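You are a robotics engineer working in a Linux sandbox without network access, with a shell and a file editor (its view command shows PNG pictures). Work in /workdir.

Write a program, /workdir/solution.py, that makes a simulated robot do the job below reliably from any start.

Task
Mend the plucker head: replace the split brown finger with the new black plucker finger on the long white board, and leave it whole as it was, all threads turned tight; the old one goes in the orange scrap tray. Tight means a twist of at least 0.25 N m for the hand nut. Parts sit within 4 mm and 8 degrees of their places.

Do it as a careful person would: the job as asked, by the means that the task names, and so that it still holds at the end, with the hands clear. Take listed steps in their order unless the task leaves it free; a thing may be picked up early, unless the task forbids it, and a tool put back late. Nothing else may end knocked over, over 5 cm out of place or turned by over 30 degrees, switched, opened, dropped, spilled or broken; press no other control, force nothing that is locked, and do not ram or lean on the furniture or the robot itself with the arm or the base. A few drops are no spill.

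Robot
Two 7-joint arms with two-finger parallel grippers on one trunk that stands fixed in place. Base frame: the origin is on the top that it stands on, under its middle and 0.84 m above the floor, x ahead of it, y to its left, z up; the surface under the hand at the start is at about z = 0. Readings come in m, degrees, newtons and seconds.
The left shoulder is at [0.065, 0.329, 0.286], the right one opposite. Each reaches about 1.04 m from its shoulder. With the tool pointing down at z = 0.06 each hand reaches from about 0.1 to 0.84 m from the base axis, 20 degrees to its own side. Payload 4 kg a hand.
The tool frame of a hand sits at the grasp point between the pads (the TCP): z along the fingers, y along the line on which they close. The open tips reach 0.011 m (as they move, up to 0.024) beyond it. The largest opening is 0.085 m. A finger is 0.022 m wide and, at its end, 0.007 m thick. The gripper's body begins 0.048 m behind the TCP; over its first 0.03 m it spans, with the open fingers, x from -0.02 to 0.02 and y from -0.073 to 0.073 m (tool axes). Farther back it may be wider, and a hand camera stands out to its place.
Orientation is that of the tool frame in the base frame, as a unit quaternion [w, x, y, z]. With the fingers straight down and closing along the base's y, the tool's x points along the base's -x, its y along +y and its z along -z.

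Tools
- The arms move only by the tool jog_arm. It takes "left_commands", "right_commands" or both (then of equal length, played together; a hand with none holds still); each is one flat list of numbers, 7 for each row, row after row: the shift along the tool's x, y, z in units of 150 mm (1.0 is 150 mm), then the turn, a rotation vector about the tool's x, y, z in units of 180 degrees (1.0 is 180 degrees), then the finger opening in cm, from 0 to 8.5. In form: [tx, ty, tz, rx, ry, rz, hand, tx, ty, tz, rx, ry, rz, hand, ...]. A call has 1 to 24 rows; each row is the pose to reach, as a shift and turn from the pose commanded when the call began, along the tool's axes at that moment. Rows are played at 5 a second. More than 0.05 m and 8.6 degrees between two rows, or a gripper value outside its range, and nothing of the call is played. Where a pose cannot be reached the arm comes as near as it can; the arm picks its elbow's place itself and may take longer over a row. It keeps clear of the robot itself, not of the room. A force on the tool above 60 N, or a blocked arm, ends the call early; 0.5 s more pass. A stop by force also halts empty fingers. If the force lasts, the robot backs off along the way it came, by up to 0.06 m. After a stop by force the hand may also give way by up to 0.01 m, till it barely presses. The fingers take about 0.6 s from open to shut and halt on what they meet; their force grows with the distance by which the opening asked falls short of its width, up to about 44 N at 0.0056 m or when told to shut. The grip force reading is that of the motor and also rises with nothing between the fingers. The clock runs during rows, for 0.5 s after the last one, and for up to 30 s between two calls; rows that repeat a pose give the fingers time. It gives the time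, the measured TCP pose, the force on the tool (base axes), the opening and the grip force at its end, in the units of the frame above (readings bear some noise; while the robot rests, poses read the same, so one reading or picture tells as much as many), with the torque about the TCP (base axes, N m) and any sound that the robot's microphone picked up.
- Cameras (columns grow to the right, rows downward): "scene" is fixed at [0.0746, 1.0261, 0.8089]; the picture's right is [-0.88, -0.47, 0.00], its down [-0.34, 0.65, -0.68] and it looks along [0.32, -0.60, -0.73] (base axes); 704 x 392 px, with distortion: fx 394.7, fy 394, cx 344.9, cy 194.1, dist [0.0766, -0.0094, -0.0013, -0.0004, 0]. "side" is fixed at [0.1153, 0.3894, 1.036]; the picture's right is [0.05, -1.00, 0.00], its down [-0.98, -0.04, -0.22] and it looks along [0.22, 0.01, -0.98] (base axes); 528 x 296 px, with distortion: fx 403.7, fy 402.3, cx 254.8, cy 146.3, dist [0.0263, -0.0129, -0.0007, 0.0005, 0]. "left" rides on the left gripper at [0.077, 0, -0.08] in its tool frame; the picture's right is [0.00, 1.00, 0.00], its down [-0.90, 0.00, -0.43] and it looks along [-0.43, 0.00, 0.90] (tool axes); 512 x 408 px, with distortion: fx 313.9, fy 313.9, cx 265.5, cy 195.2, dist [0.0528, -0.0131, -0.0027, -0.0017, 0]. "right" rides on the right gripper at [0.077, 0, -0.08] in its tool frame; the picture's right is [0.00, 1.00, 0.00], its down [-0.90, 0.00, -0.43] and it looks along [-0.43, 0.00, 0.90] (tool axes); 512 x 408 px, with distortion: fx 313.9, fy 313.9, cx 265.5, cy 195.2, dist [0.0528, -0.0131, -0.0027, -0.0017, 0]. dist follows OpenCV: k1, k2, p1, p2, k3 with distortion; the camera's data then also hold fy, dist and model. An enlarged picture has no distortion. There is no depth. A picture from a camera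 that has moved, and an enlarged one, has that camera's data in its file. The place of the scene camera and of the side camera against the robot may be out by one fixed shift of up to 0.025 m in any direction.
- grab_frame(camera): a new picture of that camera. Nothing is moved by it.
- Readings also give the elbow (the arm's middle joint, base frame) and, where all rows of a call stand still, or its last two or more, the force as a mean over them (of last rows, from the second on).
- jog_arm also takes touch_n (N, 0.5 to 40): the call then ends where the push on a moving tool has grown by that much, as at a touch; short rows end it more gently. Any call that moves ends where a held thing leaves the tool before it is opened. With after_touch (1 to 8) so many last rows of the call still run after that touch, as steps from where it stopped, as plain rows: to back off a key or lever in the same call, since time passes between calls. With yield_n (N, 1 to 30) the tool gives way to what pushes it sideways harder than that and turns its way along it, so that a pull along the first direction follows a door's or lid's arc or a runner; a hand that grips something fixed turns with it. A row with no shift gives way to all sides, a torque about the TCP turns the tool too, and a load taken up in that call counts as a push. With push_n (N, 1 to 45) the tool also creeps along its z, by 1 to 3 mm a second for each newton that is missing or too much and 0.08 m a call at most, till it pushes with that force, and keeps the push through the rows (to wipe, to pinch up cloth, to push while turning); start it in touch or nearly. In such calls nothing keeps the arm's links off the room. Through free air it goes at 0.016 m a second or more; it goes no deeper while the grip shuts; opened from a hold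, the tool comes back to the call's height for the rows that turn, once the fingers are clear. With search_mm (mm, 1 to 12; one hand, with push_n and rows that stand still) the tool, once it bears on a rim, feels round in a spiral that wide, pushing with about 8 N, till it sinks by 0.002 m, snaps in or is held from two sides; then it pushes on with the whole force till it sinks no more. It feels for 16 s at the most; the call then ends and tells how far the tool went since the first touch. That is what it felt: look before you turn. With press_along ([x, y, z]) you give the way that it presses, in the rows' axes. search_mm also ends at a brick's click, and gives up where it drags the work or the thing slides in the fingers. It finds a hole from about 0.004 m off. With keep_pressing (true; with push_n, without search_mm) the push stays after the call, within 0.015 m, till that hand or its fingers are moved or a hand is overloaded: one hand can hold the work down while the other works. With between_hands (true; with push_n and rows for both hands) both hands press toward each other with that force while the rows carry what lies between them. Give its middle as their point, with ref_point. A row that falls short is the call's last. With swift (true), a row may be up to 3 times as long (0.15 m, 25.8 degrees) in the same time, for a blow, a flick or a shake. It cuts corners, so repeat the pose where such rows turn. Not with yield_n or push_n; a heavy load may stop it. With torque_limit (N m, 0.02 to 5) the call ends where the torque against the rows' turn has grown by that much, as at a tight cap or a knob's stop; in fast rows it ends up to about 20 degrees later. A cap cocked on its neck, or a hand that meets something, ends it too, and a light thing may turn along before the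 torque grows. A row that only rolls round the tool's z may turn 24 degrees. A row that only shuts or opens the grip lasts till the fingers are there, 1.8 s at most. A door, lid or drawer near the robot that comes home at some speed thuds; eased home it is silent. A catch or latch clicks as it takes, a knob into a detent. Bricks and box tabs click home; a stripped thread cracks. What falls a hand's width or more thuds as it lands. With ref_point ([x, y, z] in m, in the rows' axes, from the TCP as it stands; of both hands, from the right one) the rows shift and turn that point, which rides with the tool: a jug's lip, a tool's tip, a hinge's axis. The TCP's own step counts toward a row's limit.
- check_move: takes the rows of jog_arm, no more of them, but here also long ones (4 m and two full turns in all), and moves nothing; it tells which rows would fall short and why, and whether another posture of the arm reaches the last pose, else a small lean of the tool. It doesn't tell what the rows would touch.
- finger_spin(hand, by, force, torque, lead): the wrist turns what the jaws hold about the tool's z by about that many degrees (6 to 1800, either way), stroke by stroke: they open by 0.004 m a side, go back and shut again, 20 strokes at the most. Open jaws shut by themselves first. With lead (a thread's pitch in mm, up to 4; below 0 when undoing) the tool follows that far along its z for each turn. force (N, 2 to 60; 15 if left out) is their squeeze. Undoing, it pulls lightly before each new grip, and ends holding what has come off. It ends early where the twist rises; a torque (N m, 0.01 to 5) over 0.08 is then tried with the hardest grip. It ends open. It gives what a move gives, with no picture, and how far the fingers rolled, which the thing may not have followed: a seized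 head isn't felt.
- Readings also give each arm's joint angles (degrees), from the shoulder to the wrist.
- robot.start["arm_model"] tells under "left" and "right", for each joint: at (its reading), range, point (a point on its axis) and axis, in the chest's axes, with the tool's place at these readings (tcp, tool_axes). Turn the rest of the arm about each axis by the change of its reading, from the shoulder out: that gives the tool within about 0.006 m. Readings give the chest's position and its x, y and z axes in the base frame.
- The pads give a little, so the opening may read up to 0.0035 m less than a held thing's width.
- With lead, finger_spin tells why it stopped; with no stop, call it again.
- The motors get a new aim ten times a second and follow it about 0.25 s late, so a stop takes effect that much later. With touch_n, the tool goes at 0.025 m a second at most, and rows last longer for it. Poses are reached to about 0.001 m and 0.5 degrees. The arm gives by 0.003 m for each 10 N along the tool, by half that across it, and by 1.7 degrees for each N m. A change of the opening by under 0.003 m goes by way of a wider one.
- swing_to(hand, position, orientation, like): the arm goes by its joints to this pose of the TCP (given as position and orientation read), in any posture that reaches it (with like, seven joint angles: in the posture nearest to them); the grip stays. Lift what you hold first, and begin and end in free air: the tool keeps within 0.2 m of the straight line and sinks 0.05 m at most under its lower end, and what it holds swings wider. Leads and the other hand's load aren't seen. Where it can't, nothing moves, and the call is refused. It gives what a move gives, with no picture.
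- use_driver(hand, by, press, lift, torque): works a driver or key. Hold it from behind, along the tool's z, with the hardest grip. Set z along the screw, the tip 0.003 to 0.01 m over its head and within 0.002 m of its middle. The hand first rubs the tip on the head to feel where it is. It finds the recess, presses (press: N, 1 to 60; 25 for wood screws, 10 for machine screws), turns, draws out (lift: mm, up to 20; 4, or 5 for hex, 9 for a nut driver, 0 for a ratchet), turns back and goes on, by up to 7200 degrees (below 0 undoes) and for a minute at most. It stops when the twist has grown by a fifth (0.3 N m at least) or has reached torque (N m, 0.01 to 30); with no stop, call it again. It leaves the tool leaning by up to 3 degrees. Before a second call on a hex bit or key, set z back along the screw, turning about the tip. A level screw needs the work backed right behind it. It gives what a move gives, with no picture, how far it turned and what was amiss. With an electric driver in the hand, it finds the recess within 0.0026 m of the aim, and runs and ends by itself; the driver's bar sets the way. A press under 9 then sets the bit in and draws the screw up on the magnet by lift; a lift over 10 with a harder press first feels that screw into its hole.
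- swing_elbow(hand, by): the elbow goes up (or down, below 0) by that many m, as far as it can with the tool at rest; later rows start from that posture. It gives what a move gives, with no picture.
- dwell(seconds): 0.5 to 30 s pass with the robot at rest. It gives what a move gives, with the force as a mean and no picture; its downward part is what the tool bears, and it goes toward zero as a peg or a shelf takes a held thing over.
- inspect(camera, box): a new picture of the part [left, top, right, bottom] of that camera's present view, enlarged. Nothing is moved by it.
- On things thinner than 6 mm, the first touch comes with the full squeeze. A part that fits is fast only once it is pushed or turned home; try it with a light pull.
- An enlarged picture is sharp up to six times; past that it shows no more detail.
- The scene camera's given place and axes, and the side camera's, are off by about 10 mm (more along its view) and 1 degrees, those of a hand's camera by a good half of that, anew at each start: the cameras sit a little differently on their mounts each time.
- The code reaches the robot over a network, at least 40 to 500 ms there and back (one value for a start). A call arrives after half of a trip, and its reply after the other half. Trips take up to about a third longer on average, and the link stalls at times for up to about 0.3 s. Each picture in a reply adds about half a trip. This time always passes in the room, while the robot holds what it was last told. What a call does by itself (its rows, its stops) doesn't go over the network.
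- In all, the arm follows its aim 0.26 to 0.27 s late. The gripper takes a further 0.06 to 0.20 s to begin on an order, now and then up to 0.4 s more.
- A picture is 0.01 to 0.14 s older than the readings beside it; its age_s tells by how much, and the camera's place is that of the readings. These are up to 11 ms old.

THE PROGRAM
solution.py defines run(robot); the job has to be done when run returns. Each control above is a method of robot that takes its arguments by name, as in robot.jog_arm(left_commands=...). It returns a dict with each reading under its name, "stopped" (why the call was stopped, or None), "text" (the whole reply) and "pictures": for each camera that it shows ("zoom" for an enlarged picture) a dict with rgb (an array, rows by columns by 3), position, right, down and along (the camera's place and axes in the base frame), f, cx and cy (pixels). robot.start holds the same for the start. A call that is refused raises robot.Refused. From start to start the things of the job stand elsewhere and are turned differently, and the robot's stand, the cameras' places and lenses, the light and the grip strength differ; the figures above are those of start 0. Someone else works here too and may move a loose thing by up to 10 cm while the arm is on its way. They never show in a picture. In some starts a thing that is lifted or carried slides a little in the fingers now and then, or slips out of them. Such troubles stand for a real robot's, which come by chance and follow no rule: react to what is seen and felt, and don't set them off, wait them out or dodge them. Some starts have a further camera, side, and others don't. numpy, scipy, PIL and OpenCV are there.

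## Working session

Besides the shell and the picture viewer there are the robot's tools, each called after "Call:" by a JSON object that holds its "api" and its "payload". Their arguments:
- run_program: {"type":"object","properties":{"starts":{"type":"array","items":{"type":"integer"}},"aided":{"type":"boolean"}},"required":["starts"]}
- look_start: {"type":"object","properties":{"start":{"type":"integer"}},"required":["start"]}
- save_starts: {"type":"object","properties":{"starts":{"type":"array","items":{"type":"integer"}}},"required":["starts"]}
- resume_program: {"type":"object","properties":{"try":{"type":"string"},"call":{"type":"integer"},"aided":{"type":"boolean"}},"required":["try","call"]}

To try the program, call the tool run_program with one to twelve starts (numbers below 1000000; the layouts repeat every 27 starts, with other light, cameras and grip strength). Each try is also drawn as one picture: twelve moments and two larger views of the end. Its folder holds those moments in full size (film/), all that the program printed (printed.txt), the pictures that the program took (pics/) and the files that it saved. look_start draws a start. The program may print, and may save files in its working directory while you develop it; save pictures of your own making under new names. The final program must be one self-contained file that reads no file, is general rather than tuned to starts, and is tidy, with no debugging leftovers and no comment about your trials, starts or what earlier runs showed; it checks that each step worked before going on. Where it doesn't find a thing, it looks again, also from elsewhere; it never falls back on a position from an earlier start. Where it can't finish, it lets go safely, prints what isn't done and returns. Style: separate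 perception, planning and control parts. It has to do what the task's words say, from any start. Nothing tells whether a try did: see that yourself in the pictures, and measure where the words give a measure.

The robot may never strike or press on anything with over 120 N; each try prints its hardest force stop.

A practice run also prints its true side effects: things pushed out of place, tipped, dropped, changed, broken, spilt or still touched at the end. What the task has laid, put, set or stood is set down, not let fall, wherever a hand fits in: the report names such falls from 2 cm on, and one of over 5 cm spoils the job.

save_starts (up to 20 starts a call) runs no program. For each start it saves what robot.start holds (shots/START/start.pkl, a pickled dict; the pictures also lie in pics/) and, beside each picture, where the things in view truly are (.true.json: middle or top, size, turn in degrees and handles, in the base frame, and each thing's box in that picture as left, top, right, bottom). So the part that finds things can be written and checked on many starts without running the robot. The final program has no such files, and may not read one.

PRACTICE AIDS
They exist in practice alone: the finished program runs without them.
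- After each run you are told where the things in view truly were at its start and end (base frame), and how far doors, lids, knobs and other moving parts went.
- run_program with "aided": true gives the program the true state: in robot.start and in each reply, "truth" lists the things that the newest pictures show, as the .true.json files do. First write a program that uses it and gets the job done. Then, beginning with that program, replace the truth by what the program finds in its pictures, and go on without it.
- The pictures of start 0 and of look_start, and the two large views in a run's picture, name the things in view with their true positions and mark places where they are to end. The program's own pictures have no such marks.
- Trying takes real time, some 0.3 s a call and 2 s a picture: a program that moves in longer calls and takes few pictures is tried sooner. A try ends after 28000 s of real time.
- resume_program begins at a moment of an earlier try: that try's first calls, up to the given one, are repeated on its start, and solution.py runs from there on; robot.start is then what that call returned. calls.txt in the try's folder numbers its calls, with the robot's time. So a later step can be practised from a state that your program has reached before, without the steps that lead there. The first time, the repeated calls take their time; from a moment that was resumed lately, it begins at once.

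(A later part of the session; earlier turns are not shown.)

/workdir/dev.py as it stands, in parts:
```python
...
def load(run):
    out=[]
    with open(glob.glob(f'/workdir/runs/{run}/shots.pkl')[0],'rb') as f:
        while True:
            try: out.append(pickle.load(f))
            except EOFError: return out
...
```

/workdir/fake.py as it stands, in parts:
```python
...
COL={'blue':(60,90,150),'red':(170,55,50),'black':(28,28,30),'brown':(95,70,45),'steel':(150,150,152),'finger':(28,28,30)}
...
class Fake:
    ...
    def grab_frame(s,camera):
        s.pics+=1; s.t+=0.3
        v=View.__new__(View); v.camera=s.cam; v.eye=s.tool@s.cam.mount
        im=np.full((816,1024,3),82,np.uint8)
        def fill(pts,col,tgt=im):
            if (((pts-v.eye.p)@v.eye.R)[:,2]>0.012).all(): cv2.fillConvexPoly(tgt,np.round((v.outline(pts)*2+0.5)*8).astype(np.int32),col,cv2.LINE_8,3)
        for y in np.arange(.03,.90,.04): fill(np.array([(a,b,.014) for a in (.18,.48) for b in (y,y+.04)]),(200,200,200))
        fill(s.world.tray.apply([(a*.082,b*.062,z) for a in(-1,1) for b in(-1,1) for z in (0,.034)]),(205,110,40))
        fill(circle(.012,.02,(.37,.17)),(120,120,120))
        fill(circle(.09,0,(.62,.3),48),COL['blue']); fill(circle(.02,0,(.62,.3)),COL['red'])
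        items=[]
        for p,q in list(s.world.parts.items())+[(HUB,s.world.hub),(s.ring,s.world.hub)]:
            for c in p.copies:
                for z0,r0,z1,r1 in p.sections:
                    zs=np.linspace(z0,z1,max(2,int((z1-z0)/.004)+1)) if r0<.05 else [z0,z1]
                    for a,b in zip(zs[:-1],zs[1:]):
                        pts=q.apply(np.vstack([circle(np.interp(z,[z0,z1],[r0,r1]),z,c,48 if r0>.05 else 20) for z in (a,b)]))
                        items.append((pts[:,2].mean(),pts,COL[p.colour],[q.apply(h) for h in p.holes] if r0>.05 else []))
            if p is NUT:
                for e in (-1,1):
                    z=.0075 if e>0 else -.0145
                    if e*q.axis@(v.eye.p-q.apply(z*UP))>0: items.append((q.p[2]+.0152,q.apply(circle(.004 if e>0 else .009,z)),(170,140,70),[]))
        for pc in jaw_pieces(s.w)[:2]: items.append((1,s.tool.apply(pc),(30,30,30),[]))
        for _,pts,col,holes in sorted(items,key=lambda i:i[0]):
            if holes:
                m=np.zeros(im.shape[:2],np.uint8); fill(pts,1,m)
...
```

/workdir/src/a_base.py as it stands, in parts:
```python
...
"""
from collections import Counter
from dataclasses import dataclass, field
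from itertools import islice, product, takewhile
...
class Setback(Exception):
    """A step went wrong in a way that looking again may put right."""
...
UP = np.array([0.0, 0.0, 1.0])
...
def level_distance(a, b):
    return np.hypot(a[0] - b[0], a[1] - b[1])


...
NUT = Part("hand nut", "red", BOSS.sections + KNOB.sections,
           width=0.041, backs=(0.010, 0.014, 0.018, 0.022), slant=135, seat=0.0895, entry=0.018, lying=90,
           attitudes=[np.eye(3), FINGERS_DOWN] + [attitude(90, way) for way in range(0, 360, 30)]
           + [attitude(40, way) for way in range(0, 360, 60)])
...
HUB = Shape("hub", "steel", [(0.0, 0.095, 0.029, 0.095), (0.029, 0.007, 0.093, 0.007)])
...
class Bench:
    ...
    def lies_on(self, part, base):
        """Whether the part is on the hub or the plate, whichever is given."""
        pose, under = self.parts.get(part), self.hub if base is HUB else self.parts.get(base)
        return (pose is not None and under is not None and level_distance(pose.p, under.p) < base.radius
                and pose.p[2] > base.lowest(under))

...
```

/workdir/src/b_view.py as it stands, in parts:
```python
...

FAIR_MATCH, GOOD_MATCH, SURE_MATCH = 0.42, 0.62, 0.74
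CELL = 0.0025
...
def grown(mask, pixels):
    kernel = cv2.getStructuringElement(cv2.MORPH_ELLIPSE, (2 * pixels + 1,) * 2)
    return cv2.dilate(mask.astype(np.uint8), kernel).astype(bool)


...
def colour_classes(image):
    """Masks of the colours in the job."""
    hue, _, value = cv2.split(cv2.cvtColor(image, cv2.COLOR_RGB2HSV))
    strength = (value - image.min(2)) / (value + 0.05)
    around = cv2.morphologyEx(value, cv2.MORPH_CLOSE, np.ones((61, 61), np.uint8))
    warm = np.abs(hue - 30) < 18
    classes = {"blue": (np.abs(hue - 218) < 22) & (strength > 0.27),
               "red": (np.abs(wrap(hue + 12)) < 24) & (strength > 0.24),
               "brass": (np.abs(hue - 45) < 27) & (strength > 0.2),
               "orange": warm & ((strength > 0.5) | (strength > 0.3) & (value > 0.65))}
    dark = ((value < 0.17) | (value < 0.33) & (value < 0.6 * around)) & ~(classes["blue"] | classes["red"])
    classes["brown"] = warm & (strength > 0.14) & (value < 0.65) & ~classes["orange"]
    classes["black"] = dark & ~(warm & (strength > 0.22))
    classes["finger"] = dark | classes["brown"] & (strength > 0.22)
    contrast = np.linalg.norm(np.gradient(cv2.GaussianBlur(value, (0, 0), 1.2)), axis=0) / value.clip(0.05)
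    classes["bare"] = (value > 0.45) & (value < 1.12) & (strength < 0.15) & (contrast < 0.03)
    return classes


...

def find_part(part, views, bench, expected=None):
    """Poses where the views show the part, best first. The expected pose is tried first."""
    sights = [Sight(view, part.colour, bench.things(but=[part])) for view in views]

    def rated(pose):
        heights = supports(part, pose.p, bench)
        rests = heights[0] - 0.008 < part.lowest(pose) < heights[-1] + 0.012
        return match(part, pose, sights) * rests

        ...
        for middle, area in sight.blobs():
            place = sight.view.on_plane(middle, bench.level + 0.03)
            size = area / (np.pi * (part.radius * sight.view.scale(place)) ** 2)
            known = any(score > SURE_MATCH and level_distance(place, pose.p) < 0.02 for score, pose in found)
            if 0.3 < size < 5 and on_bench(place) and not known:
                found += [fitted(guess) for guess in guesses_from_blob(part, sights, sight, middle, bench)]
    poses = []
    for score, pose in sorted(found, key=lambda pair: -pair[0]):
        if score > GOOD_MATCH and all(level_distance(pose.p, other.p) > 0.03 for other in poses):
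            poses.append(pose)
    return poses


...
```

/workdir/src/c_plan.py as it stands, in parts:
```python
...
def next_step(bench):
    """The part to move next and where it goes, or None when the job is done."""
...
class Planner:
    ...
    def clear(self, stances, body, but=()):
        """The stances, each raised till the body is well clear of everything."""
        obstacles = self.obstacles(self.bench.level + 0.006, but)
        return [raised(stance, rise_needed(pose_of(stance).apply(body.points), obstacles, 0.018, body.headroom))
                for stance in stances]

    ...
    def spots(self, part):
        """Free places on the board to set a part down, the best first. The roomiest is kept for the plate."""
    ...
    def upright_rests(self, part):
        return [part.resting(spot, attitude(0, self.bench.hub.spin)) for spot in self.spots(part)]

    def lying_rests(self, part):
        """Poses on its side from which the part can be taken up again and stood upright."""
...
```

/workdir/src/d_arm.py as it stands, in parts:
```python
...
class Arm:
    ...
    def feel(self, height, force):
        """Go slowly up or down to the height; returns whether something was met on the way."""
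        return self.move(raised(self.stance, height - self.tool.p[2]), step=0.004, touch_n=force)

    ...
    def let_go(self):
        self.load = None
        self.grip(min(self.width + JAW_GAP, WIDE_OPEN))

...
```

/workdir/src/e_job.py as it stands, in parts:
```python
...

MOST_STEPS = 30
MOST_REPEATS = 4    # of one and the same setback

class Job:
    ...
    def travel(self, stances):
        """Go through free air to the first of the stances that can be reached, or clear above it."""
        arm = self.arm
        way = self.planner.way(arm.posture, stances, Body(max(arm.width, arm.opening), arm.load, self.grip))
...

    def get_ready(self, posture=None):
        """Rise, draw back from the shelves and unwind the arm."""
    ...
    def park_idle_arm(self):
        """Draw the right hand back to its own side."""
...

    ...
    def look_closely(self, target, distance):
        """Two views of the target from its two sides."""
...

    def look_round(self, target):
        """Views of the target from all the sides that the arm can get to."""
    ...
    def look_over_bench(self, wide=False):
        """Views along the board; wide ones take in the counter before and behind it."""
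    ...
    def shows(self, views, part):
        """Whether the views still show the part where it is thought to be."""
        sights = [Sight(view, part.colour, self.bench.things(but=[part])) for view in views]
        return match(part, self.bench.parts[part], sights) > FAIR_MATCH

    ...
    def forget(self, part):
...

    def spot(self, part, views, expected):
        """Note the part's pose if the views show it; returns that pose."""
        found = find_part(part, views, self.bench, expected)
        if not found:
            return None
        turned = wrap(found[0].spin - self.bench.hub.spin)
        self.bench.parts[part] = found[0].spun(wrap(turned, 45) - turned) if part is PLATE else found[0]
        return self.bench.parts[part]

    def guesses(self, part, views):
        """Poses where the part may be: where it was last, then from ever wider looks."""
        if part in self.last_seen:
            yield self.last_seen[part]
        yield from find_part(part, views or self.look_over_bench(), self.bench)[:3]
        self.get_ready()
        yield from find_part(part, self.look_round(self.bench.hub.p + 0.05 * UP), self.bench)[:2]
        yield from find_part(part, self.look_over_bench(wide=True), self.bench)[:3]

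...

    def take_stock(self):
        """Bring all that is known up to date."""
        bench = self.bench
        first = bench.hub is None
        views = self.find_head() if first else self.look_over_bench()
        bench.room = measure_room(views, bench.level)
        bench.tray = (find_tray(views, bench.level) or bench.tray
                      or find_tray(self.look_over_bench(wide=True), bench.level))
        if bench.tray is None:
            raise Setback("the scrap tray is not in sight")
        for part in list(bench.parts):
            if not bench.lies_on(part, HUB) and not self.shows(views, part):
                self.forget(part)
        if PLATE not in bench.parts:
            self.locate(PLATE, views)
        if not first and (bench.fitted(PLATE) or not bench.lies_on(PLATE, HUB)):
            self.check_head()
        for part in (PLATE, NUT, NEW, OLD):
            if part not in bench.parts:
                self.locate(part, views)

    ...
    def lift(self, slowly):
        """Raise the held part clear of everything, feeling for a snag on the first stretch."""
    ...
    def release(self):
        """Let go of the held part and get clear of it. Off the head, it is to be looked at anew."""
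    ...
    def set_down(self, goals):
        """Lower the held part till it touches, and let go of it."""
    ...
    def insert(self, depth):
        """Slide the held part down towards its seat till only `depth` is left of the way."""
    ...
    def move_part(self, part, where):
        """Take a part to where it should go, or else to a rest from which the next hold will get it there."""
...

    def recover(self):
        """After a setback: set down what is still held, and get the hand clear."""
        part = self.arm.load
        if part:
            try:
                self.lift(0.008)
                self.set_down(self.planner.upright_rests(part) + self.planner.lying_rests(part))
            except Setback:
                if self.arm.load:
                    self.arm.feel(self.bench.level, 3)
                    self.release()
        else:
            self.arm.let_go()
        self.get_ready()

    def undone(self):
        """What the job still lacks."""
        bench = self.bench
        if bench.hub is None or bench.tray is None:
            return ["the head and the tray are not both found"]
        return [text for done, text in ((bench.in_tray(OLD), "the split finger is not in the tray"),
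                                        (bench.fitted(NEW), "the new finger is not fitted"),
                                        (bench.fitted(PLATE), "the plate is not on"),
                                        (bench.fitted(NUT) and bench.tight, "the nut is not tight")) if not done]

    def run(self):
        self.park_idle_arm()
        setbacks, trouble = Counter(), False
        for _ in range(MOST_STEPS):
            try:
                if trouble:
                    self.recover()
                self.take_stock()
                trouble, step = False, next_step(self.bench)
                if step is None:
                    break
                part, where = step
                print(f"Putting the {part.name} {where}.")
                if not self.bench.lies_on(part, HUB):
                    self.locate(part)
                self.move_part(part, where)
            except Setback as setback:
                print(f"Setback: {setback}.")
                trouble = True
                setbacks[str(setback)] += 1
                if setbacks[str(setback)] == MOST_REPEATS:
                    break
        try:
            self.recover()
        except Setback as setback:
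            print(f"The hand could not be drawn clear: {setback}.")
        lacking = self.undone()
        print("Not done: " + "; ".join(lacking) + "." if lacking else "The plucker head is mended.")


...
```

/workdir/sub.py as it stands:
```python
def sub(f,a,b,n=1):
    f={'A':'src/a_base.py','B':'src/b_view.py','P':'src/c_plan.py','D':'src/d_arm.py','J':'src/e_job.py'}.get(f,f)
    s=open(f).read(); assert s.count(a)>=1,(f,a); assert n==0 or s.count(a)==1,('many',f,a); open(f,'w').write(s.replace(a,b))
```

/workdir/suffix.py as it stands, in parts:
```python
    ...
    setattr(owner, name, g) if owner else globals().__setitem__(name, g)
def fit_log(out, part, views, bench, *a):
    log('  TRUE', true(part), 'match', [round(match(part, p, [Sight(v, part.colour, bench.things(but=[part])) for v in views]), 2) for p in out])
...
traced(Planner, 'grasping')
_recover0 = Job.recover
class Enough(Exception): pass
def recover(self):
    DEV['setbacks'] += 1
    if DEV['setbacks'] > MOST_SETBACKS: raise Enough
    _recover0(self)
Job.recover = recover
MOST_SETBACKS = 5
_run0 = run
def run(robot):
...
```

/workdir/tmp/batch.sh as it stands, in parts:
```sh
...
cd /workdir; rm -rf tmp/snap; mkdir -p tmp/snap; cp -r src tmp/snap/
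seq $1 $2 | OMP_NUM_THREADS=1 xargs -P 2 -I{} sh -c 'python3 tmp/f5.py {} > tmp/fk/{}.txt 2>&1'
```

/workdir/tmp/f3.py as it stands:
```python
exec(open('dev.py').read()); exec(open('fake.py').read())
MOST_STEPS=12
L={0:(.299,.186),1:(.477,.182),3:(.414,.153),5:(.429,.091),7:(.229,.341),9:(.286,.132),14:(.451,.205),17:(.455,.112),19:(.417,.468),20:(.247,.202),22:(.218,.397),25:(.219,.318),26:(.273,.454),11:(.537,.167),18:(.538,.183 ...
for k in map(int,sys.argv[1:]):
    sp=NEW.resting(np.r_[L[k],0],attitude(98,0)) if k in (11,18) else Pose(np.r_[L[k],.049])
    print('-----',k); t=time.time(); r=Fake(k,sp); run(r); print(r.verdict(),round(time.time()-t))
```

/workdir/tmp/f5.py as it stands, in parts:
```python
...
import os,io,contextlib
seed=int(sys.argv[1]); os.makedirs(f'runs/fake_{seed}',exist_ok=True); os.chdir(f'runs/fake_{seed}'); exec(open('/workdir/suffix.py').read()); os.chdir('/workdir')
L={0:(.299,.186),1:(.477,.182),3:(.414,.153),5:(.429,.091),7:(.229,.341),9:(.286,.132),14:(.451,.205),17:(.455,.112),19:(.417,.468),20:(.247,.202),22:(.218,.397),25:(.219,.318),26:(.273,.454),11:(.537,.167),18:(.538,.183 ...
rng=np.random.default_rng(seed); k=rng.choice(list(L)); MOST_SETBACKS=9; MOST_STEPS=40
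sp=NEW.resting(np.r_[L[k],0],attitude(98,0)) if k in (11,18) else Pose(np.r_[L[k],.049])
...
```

View /workdir/tmp/a.png

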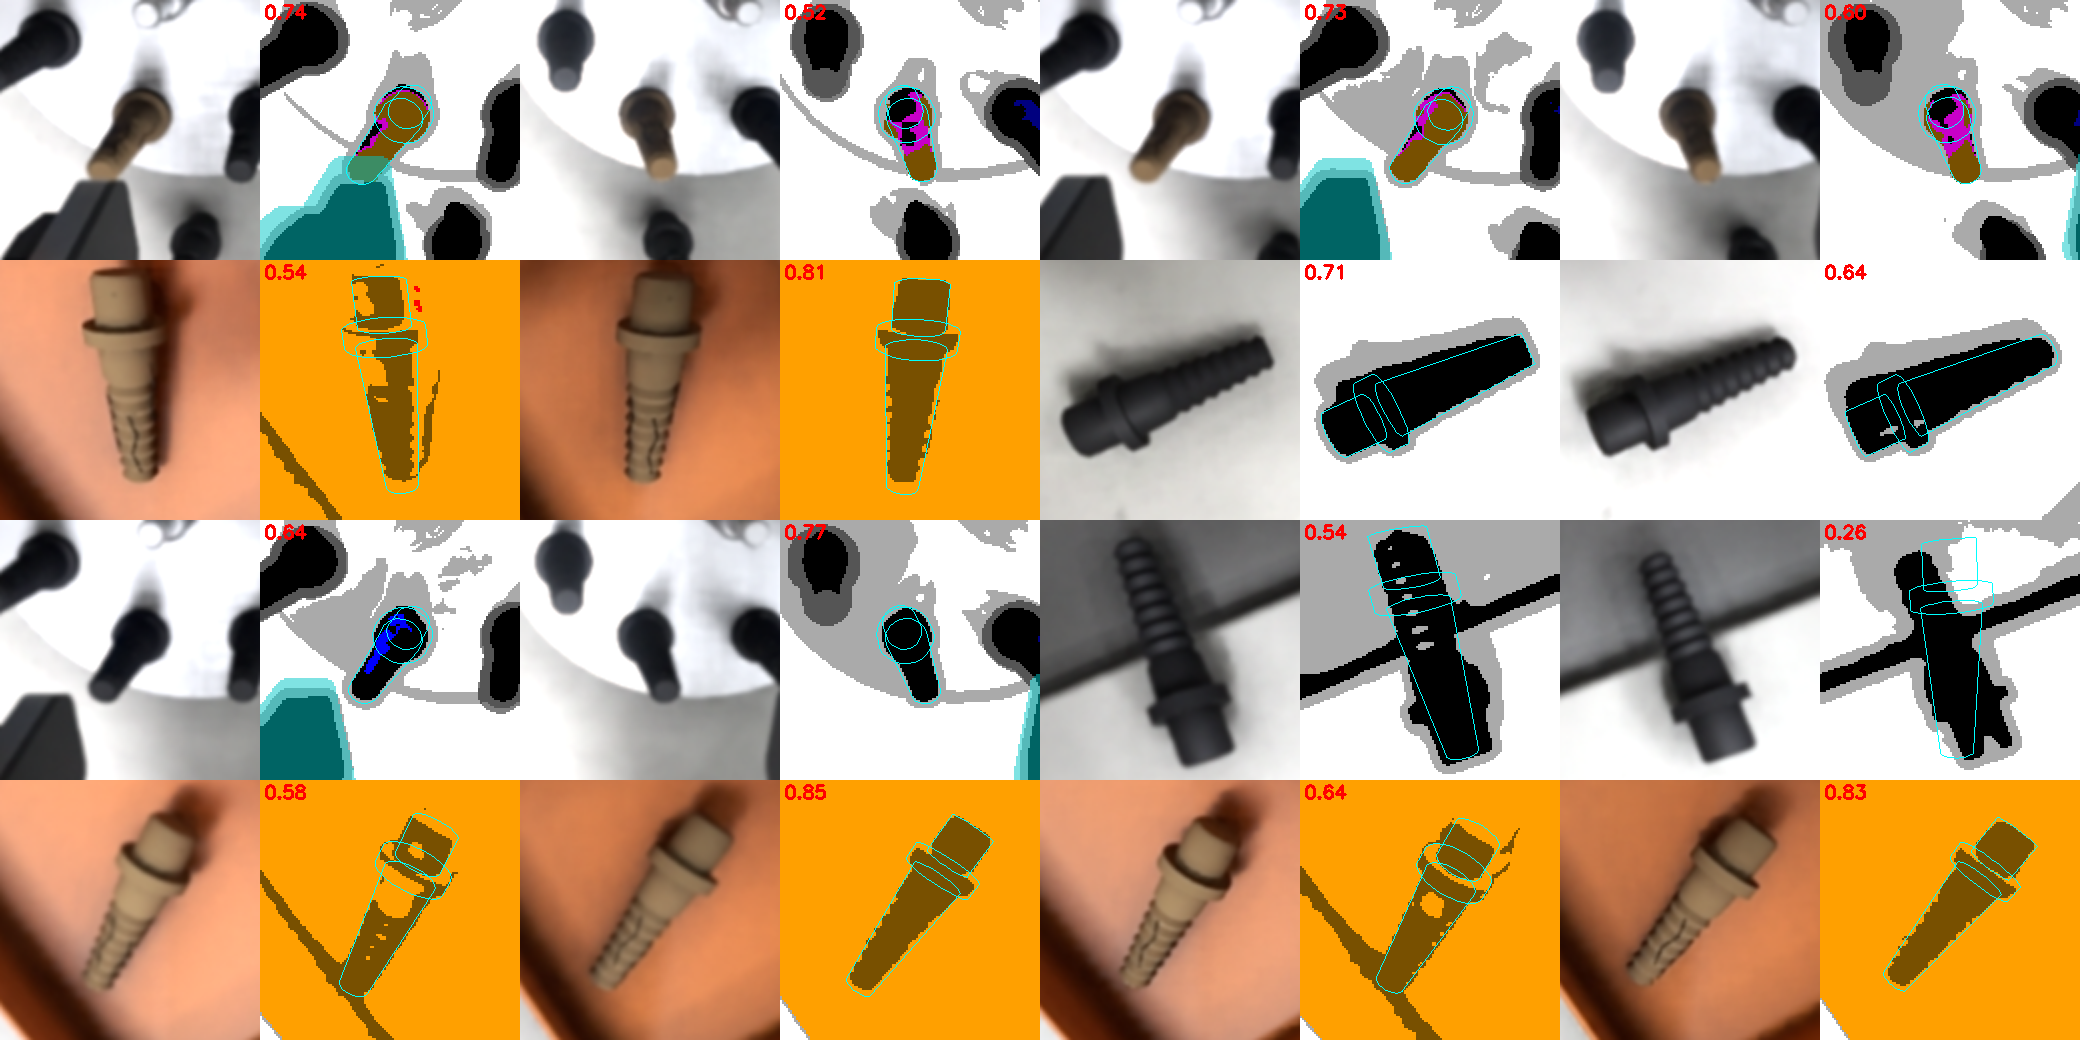

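```bash
cd /workdir && cat > tmp/cs2.py <<'E'
import pickle,numpy as np
np.set_printoptions(suppress=True,precision=2,linewidth=200)
D=pickle.load(open('tmp/cs.pkl','rb'))
q=[2,10,50,90,98]
for k in sorted(D):
    X=np.vstack([x for _,x in D[k]]); print(k,len(X),'hue',np.percentile(X[:,0],q).round(),'st',np.percentile(X[:,1],q),'val',np.percentile(X[:,2],q))
for k in [('split finger','tray','in'),('split finger','tray','rim'),('split finger','hub','in'),('new finger','hub','in')]:
    print(k)
    for run in sorted({r for r,_ in D[k]}):
        X=np.vstack([x for r,x in D[k] if r==run]); q=[10,50,90]; print('  ',run,'hue',np.percentile(X[:,0],q).round(),'st',np.percentile(X[:,1],q),'val',np.percentile(X[:,2],q),'r-b',np.percentile((X[:,3]-X[:,5])/(X[:,2]+.05),q))
E
python3 tmp/cs2.py
```

```text
('finger plate', 'board', 'in') 1284282 hue [216. 217. 218. 220. 221.] st [0.26 0.31 0.46 0.56 0.6 ] val [0.29 0.58 0.78 0.92 0.98]
('finger plate', 'board', 'rim') 368829 hue [ 14.  30.  57. 175. 311.] st [0.   0.   0.02 0.04 0.06] val [0.53 0.67 0.89 1.01 1.08]
('finger plate', 'hub', 'in') 1109200 hue [217. 218. 220. 223. 359.] st [0.07 0.33 0.45 0.54 0.57] val [0.12 0.32 0.51 0.7  0.81]
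('finger plate', 'hub', 'rim') 310450 hue [  8.  25. 206. 283. 349.] st [0.   0.   0.01 0.16 0.37] val [0.04 0.07 0.5  0.87 0.95]
('hand nut', 'board', 'in') 138576 hue [  0.   0.  19. 359. 360.] st [0.31 0.41 0.52 0.63 0.69] val [0.25 0.41 0.79 0.95 0.98]
('hand nut', 'board', 'rim') 110679 hue [  6.  19.  43. 261. 351.] st [0.   0.   0.02 0.05 0.39] val [0.25 0.38 0.79 0.95 0.99]
('hand nut', 'hub', 'in') 98141 hue [  0.   1. 359. 360. 360.] st [0.05 0.46 0.52 0.56 0.62] val [0.27 0.43 0.63 0.71 0.77]
('hand nut', 'hub', 'rim') 73378 hue [ 50. 219. 221. 223. 232.] st [0.02 0.35 0.42 0.53 0.63] val [0.12 0.21 0.47 0.63 0.67]
('new finger', 'board', 'in') 78590 hue [  9.  62. 238. 310. 350.] st [0.01 0.02 0.05 0.07 0.09] val [0.04 0.06 0.13 0.25 0.33]
('new finger', 'board', 'rim') 98586 hue [  9.  25.  52. 257. 348.] st [0.   0.   0.01 0.04 0.06] val [0.22 0.32 0.67 0.94 0.99]
('new finger', 'hub', 'in') 34991 hue [ 15. 205. 231. 274. 335.] st [0.01 0.03 0.06 0.15 0.24] val [0.03 0.05 0.11 0.25 0.4 ]
('new finger', 'hub', 'rim') 49723 hue [ 16.  30. 222. 234. 282.] st [0.   0.01 0.03 0.05 0.11] val [0.15 0.5  0.93 1.18 1.25]
('split finger', 'board', 'in') 32218 hue [28. 30. 32. 34. 35.] st [0.24 0.3  0.36 0.41 0.44] val [0.17 0.21 0.36 0.59 0.69]
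('split finger', 'board', 'rim') 42303 hue [ 11.  22.  41.  68. 231.] st [0.   0.01 0.02 0.06 0.09] val [0.31 0.43 0.82 1.   1.23]
('split finger', 'hub', 'in') 28868 hue [ 14.  23.  30.  33. 246.] st [0.03 0.14 0.28 0.37 0.41] val [0.12 0.15 0.24 0.51 0.59]
('split finger', 'hub', 'rim') 49940 hue [ 13.  25. 223. 237. 291.] st [0.   0.01 0.03 0.05 0.1 ] val [0.49 0.6  1.   1.2  1.27]
('split finger', 'tray', 'in') 50860 hue [21. 24. 30. 33. 34.] st [0.34 0.35 0.38 0.47 0.62] val [0.23 0.34 0.52 0.65 0.71]
('split finger', 'tray', 'rim') 63493 hue [15. 17. 20. 21. 22.] st [0.38 0.42 0.56 0.69 0.74] val [0.2  0.32 0.74 0.9  0.94]
('split finger', 'tray', 'in')
   016_start0 hue [24. 31. 33.] st [0.37 0.39 0.49] val [0.38 0.54 0.67] r-b [0.37 0.39 0.49]
   016_start7 hue [24. 30. 32.] st [0.36 0.38 0.47] val [0.38 0.55 0.68] r-b [0.36 0.38 0.47]
   017_start28 hue [25. 30. 32.] st [0.36 0.39 0.51] val [0.31 0.5  0.61] r-b [0.36 0.39 0.51]
   017_start32 hue [24. 30. 32.] st [0.35 0.37 0.46] val [0.35 0.52 0.65] r-b [0.35 0.37 0.46]
   017_start34 hue [25. 31. 33.] st [0.34 0.36 0.45] val [0.36 0.55 0.66] r-b [0.34 0.36 0.45]
   017_start38 hue [24. 30. 33.] st [0.36 0.38 0.46] val [0.36 0.52 0.64] r-b [0.36 0.38 0.46]
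   017_start41 hue [25. 31. 33.] st [0.35 0.36 0.44] val [0.34 0.52 0.65] r-b [0.35 0.36 0.44]
   017_start44 hue [23. 30. 32.] st [0.37 0.39 0.52] val [0.28 0.47 0.65] r-b [0.37 0.39 0.52]
   017_start45 hue [25. 31. 33.] st [0.36 0.38 0.46] val [0.35 0.53 0.63] r-b [0.36 0.38 0.46]
   017_start46 hue [25. 31. 33.] st [0.36 0.38 0.47] val [0.36 0.53 0.66] r-b [0.36 0.38 0.47]
   017_start52 hue [24. 30. 32.] st [0.35 0.37 0.46] val [0.36 0.53 0.66] r-b [0.35 0.37 0.46]
   017_start53 hue [25. 30. 32.] st [0.35 0.38 0.5 ] val [0.32 0.5  0.61] r-b [0.35 0.38 0.5 ]
('split finger', 'tray', 'rim')
   016_start0 hue [18. 20. 21.] st [0.44 0.59 0.7 ] val [0.27 0.77 0.9 ] r-b [0.44 0.59 0.7 ]
   016_start7 hue [17. 19. 21.] st [0.42 0.57 0.72] val [0.24 0.75 0.94] r-b [0.42 0.57 0.72]
   017_start28 hue [17. 20. 21.] st [0.41 0.57 0.69] val [0.3  0.72 0.84] r-b [0.41 0.57 0.69]
   017_start32 hue [17. 20. 21.] st [0.41 0.57 0.65] val [0.37 0.75 0.9 ] r-b [0.41 0.57 0.65]
   017_start34 hue [17. 20. 21.] st [0.42 0.55 0.65] val [0.36 0.76 0.9 ] r-b [0.42 0.55 0.65]
   017_start38 hue [18. 20. 21.] st [0.43 0.57 0.67] val [0.34 0.74 0.87] r-b [0.43 0.57 0.67]
   017_start41 hue [17. 20. 21.] st [0.4  0.56 0.68] val [0.3  0.73 0.9 ] r-b [0.4  0.56 0.68]
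   017_start44 hue [17. 19. 21.] st [0.43 0.57 0.72] val [0.34 0.71 0.92] r-b [0.43 0.57 0.72]
   017_start45 hue [18. 20. 21.] st [0.43 0.56 0.65] val [0.37 0.75 0.87] r-b [0.43 0.56 0.65]
   017_start46 hue [18. 20. 21.] st [0.41 0.56 0.68] val [0.35 0.74 0.92] r-b [0.41 0.56 0.68]
   017_start52 hue [16. 19. 21.] st [0.41 0.57 0.7 ] val [0.3  0.76 0.92] r-b [0.41 0.57 0.7 ]
   017_start53 hue [17. 20. 21.] st [0.43 0.57 0.69] val [0.32 0.72 0.85] r-b [0.43 0.57 0.69]
('split finger', 'hub', 'in')
   016_start0 hue [30. 32. 35.] st [0.16 0.31 0.37] val [0.15 0.26 0.53] r-b [0.16 0.31 0.37]
   016_start1 hue [28. 31. 34.] st [0.21 0.32 0.4 ] val [0.15 0.24 0.46] r-b [0.21 0.32 0.4 ]
   016_start11 hue [25. 30. 32.] st [0.2  0.31 0.37] val [0.15 0.23 0.5 ] r-b [0.2  0.31 0.37]
   016_start19 hue [21. 30. 33.] st [0.09 0.25 0.34] val [0.15 0.24 0.54] r-b [0.09 0.25 0.34]
   016_start25 hue [28. 31. 34.] st [0.18 0.32 0.38] val [0.16 0.26 0.54] r-b [0.18 0.32 0.38]
   016_start7 hue [23. 30. 32.] st [0.13 0.29 0.35] val [0.14 0.24 0.5 ] r-b [0.13 0.29 0.35]
   017_start28 hue [27. 30. 32.] st [0.25 0.34 0.43] val [0.13 0.21 0.49] r-b [0.25 0.34 0.43]
   017_start32 hue [18. 26. 31.] st [0.13 0.23 0.33] val [0.15 0.24 0.48] r-b [0.13 0.23 0.33]
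   017_start34 hue [17. 28. 32.] st [0.07 0.22 0.32] val [0.15 0.25 0.48] r-b [0.06 0.22 0.32]
   017_start38 hue [23. 28. 31.] st [0.14 0.27 0.34] val [0.16 0.26 0.51] r-b [0.14 0.27 0.34]
   017_start41 hue [22. 28. 32.] st [0.11 0.24 0.33] val [0.16 0.28 0.55] r-b [0.11 0.24 0.33]
   017_start44 hue [24. 30. 32.] st [0.19 0.32 0.38] val [0.13 0.21 0.43] r-b [0.19 0.32 0.38]
   017_start45 hue [28. 31. 33.] st [0.18 0.31 0.37] val [0.15 0.25 0.53] r-b [0.18 0.31 0.37]
   017_start46 hue [28. 31. 33.] st [0.16 0.29 0.36] val [0.17 0.28 0.57] r-b [0.16 0.29 0.36]
   017_start52 hue [17. 27. 32.] st [0.07 0.22 0.34] val [0.14 0.25 0.54] r-b [0.07 0.22 0.34]
   017_start53 hue [23. 30. 32.] st [0.16 0.32 0.39] val [0.13 0.22 0.43] r-b [0.16 0.32 0.39]
('new finger', 'hub', 'in')
   016_start0 hue [ 82. 206. 245.] st [0.01 0.03 0.04] val [0.06 0.11 0.28] r-b [-0.04 -0.02  0.01]
   016_start7 hue [210. 231. 257.] st [0.03 0.05 0.09] val [0.04 0.1  0.17] r-b [-0.09 -0.05 -0.02]
   017_start28 hue [  7.  27. 349.] st [0.03 0.07 0.13] val [0.04 0.09 0.23] r-b [-0.01  0.06  0.13]
   017_start32 hue [221. 227. 236.] st [0.06 0.13 0.22] val [0.09 0.13 0.28] r-b [-0.22 -0.13 -0.06]
   017_start34 hue [218. 224. 232.] st [0.07 0.15 0.22] val [0.08 0.14 0.29] r-b [-0.22 -0.15 -0.07]
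   017_start38 hue [231. 245. 260.] st [0.04 0.07 0.11] val [0.07 0.12 0.3 ] r-b [-0.09 -0.06 -0.03]
   017_start41 hue [218. 224. 229.] st [0.07 0.15 0.23] val [0.09 0.14 0.31] r-b [-0.23 -0.15 -0.07]
   017_start44 hue [239. 266. 309.] st [0.02 0.04 0.07] val [0.04 0.09 0.24] r-b [-0.05 -0.02  0.01]
   017_start45 hue [ 51. 239. 307.] st [0.01 0.03 0.05] val [0.05 0.11 0.27] r-b [-0.04 -0.02  0.02]
   017_start46 hue [210. 227. 249.] st [0.02 0.05 0.06] val [0.07 0.13 0.3 ] r-b [-0.06 -0.05 -0.02]
   017_start52 hue [219. 226. 234.] st [0.06 0.15 0.27] val [0.08 0.14 0.3 ] r-b [-0.27 -0.15 -0.06]
   017_start53 hue [229. 253. 315.] st [0.03 0.06 0.11] val [0.04 0.1  0.24] r-b [-0.11 -0.04  0.02]
```

```bash
cd /workdir && cat > tmp/e1.py <<'E'
import sys; sys.path.insert(0,'/workdir')
from sub import sub
sub('B','''    strength = (value - image.min(2)) / (value + 0.05)
''','''    chroma = value - image.min(2)
    strength = chroma / (value + 0.05)
''')
sub('B','''(np.abs(hue - 218) < 22) & (strength > 0.27),''','''(np.abs(hue - 218) < 22) & (strength > 0.27) & (chroma > 0.075),''')
sub('B','''    classes["brown"] = warm & (strength > 0.14) & (value < 0.65) & ~classes["orange"]
    classes["black"] = dark & ~(warm & (strength > 0.22))
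    classes["finger"] = dark | classes["brown"] & (strength > 0.22)
''','''    brown = warm & (strength > 0.14) & (value < 0.75) & (strength < np.where(hue < 24, 0.33, 0.55))
    classes["brown"] = brown | dark & ~grown(~grown(brown, 5), 5)    # with the deep shade between its ribs
    classes["black"] = dark & ~(warm & (strength > 0.22))
    classes["finger"] = dark | brown & (strength > 0.22)
''')
sub('fake.py',"(205,110,40)","(205,100,48)")
sub('fake.py',"items.append((pts[:,2].mean(),pts,COL[p.colour],","items.append((pts[:,2].mean(),pts,(170,140,70) if p is NUT and r0<.01 else COL[p.colour],")
E
python3 tmp/e1.py; python3 tmp/crop.py 017_start34:32:o 017_start52:32:o 017_start44:62:o 017_start45:57:n 017_start52:54:n 017_start32:32:o 017_start46:43:o 017_start28:44:o
```

```text
(no output)
```

View /workdir/tmp/a.png

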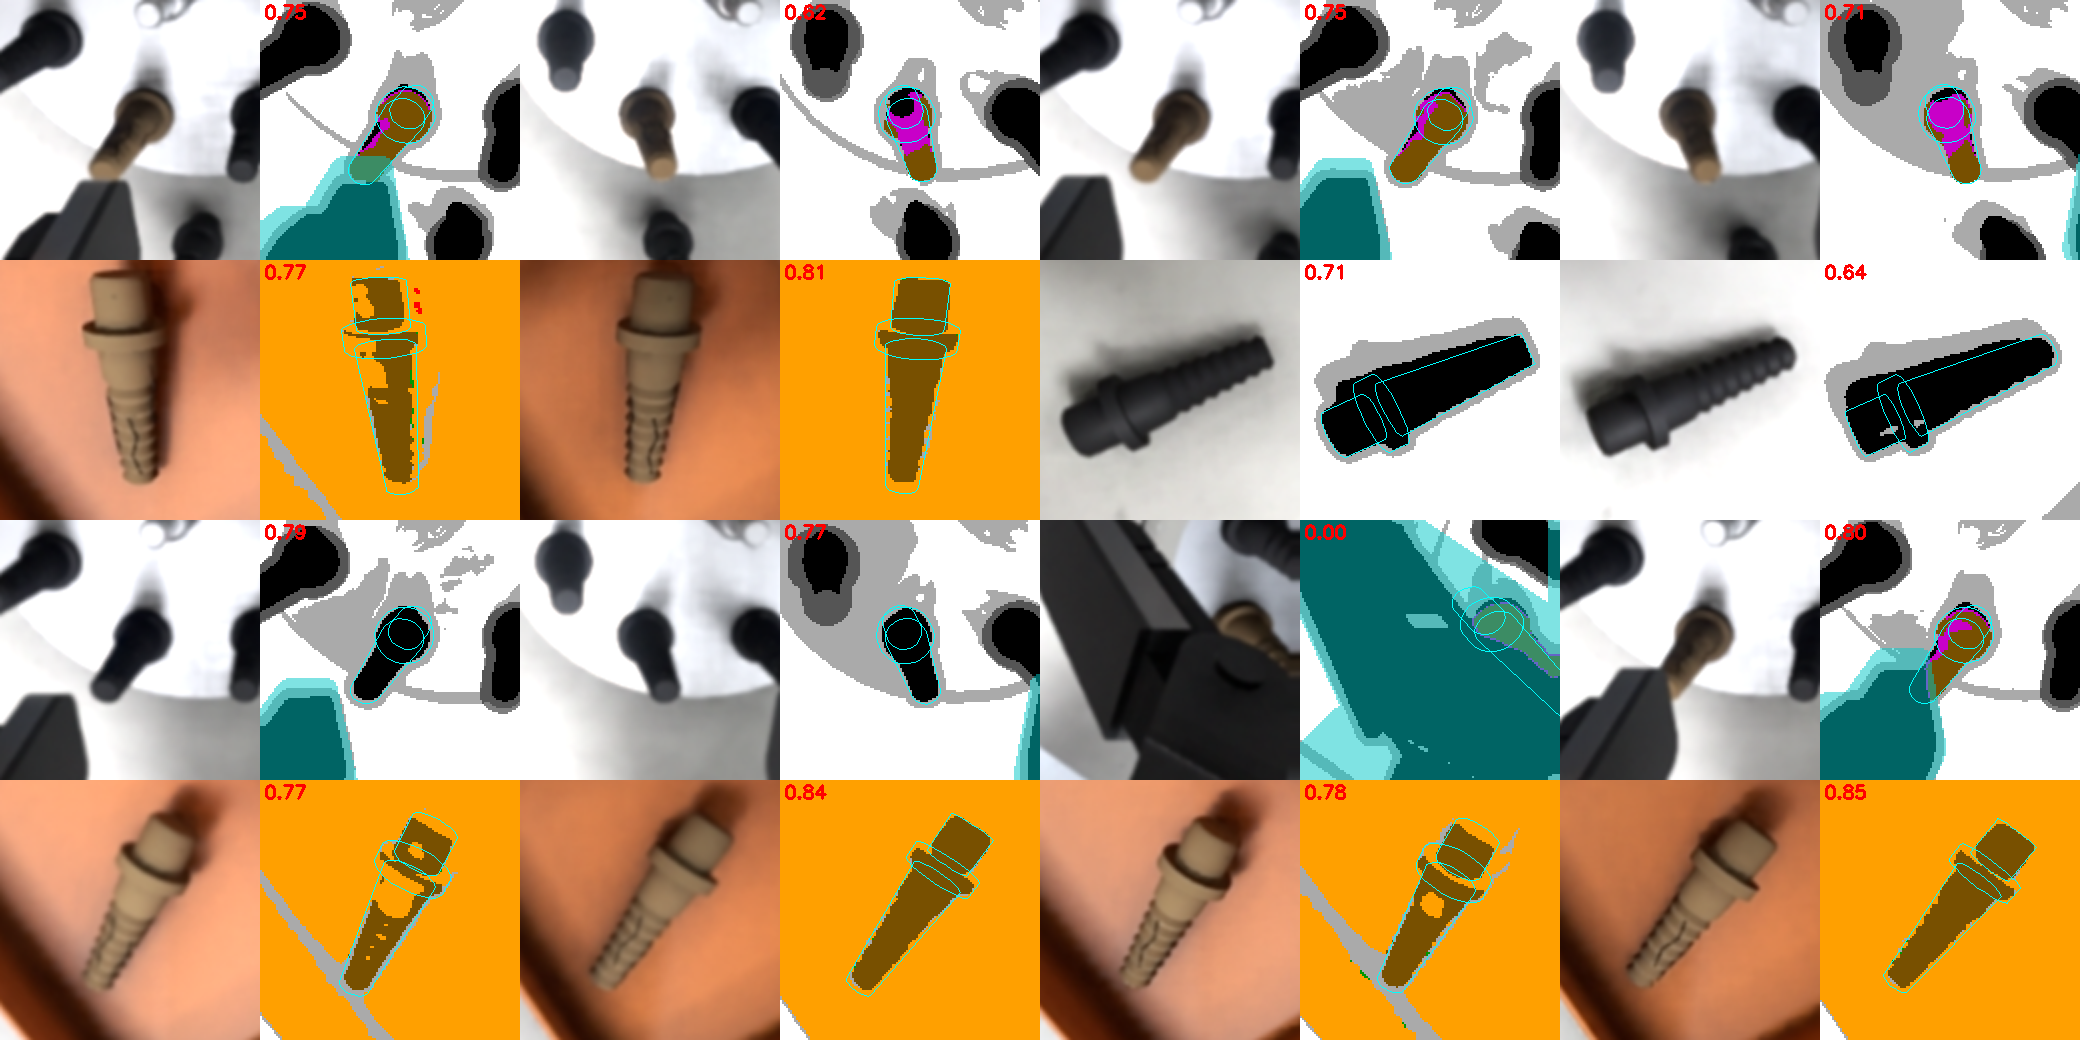

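```bash
cd /workdir && cat > tmp/e2.py <<'E'
import sys; sys.path.insert(0,'/workdir')
from sub import sub
sub('A','from collections import Counter\n','')
sub('B','FAIR_MATCH, GOOD_MATCH, SURE_MATCH = 0.42, 0.62, 0.74','WEAK_MATCH, FAIR_MATCH, GOOD_MATCH, SURE_MATCH = 0.42, 0.5, 0.62, 0.74')
sub('J','sights) > FAIR_MATCH','sights) > WEAK_MATCH')
sub('B','def find_part(part, views, bench, expected=None):','def find_part(part, views, bench, expected=None, least=GOOD_MATCH):')
sub('B','if score > GOOD_MATCH and all(','if score > least and all(')
sub('J','''    def spot(self, part, views, expected):''','''    def spot(self, part, views, expected, least=GOOD_MATCH):''')
sub('J','found = find_part(part, views, self.bench, expected)','found = find_part(part, views, self.bench, expected, least)')
s=open('src/e_job.py').read()
a=s.index('    def guesses(self'); b=s.index('    def take_stock')
s=s[:a]+'''    def guesses(self, part, views, least):
        """Poses where the part may be: where it was last, then from ever wider looks."""
        def best_in(views):
            return find_part(part, views, self.bench, least=least)[:3]

        if part in self.last_seen:
            yield self.last_seen[part]
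        yield from best_in(views or self.look_over_bench())
        self.get_ready()
        yield from best_in(self.look_round(self.bench.hub.p + 0.05 * UP))
        yield from best_in(self.look_over_bench(wide=True))

    def confirm(self, part, guess, least):
        """Look for the part from close by the guess; returns whether its exact pose is known now."""
        for _ in range(2):
            close = self.look_closely(guess.p, 0.2 + 0.6 * part.radius)
            pose = self.spot(part, close, guess, least) if len(close) > 1 else None
            if pose is None or level_distance(pose.p, guess.p) < 0.04:
                return pose is not None
            self.forget(part)
            guess = pose
        return False

    def locate(self, part, views=None):
        """Find a part's exact pose. Only if nothing looks quite like it does a poorer match count."""
        self.forget(part)
        for least in (GOOD_MATCH, FAIR_MATCH):
            if any(self.confirm(part, guess, least) for guess in self.guesses(part, views, least)):
                return
        raise Setback(f"the {part.name} is not to be found")

'''+s[b:]
a=s.index('    def recover(self'); b=s.index('    def undone')
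s=s[:a]+'''    def lower_anyhow(self):
        """Set the held part down as it hangs, on a free spot if the arm can get to one."""
        stance, held = self.arm.stance, self.arm.tool @ self.grip
        self.travel(stance + np.r_[(spot - held.p)[:2], 0, 0, 0, 0] for spot in self.planner.spots(self.arm.load))
        self.arm.feel(0, 3)
        self.release()

    def recover(self):
        """After a setback: set down what is still held, and get the hand clear."""
        part = self.arm.load
        if part:
            try:
                self.lift(0.008)
                self.set_down(self.planner.upright_rests(part) + self.planner.lying_rests(part))
            except Setback:
                if self.arm.load:
                    self.lower_anyhow()
        self.arm.let_go()
        self.get_ready()

'''+s[b:]
a=s.index('    def run(self'); b=s.index('        try:\n            self.recover()\n        except Setback as setback:\n            print(f"The hand')
s=s[:a]+'''    def run(self):
        self.park_idle_arm()
        setbacks = 0
        for _ in range(MOST_STEPS):
            try:
                if setbacks:
                    self.recover()
                self.take_stock()
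                step = next_step(self.bench)
                if step is None:
                    break
                part, where = step
                print(f"Putting the {part.name} {where}.")
                if not self.bench.lies_on(part, HUB):
                    self.locate(part)
                self.move_part(part, where)
                setbacks = 0
            except Setback as setback:
                print(f"Setback: {setback}.")
                setbacks += 1
                if setbacks == MOST_SETBACKS:
                    break
'''+s[b:]
s=s.replace('MOST_STEPS = 30\nMOST_REPEATS = 4    # of one and the same setback','MOST_STEPS = 36\nMOST_SETBACKS = 6   # in a row')
open('src/e_job.py','w').write(s)
sub('suffix.py','''_recover0 = Job.recover
class Enough(Exception): pass
def recover(self):
    DEV['setbacks'] += 1
    if DEV['setbacks'] > MOST_SETBACKS: raise Enough
    _recover0(self)
Job.recover = recover
MOST_SETBACKS = 5
''','''_recover0 = Job.recover
class Enough(Exception): pass
def recover(self):
    DEV['setbacks'] += 1
    if DEV['setbacks'] > DEV_SETBACKS: raise Enough
    _recover0(self)
Job.recover = recover
DEV_SETBACKS = 8
''')
sub('suffix.py','def fit_log(out, part, views, bench, *a):','def fit_log(out, part, views, bench, *a, **k):')
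sub('tmp/f5.py','MOST_SETBACKS=9; MOST_STEPS=40','DEV_SETBACKS=14')
E
python3 tmp/e2.py; time python3 tmp/f3.py 0 11 2>&1 | tail -40
```

```text
----- 0
Putting the hand nut aside.
Putting the finger plate aside.
Putting the split finger in its place.
   settles from [0.34 0.77 0.04] 55 to [0.33 0.76 0.03] 98
Putting the new finger in its place.
Putting the finger plate in its place.
Putting the hand nut in its place.
The plucker head is mended.
{'ok': True, 't': 708, 'calls': 182, 'pics': 77, 'warn': []} 24
----- 11
Putting the hand nut aside.
Putting the finger plate aside.
Putting the split finger in its place.
   settles from [0.34 0.77 0.04] 55 to [0.33 0.76 0.03] 98
Putting the new finger in its place.
Setback: there is no way to take hold of the new finger.
Putting the new finger in its place.
Setback: there is no way to take hold of the new finger.
Putting the new finger in its place.
Setback: there is no way to take hold of the new finger.
Putting the new finger in its place.
Setback: there is no way to take hold of the new finger.
Putting the new finger in its place.
Setback: there is no way to take hold of the new finger.
Putting the new finger in its place.
Setback: there is no way to take hold of the new finger.
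Not done: the new finger is not fitted; the plate is not on; the nut is not tight.
{'ok': False, 't': 527, 'calls': 173, 'pics': 86, 'warn': []} 43
real	1m7.894s
user	1m9.111s
sys	0m0.423s
```

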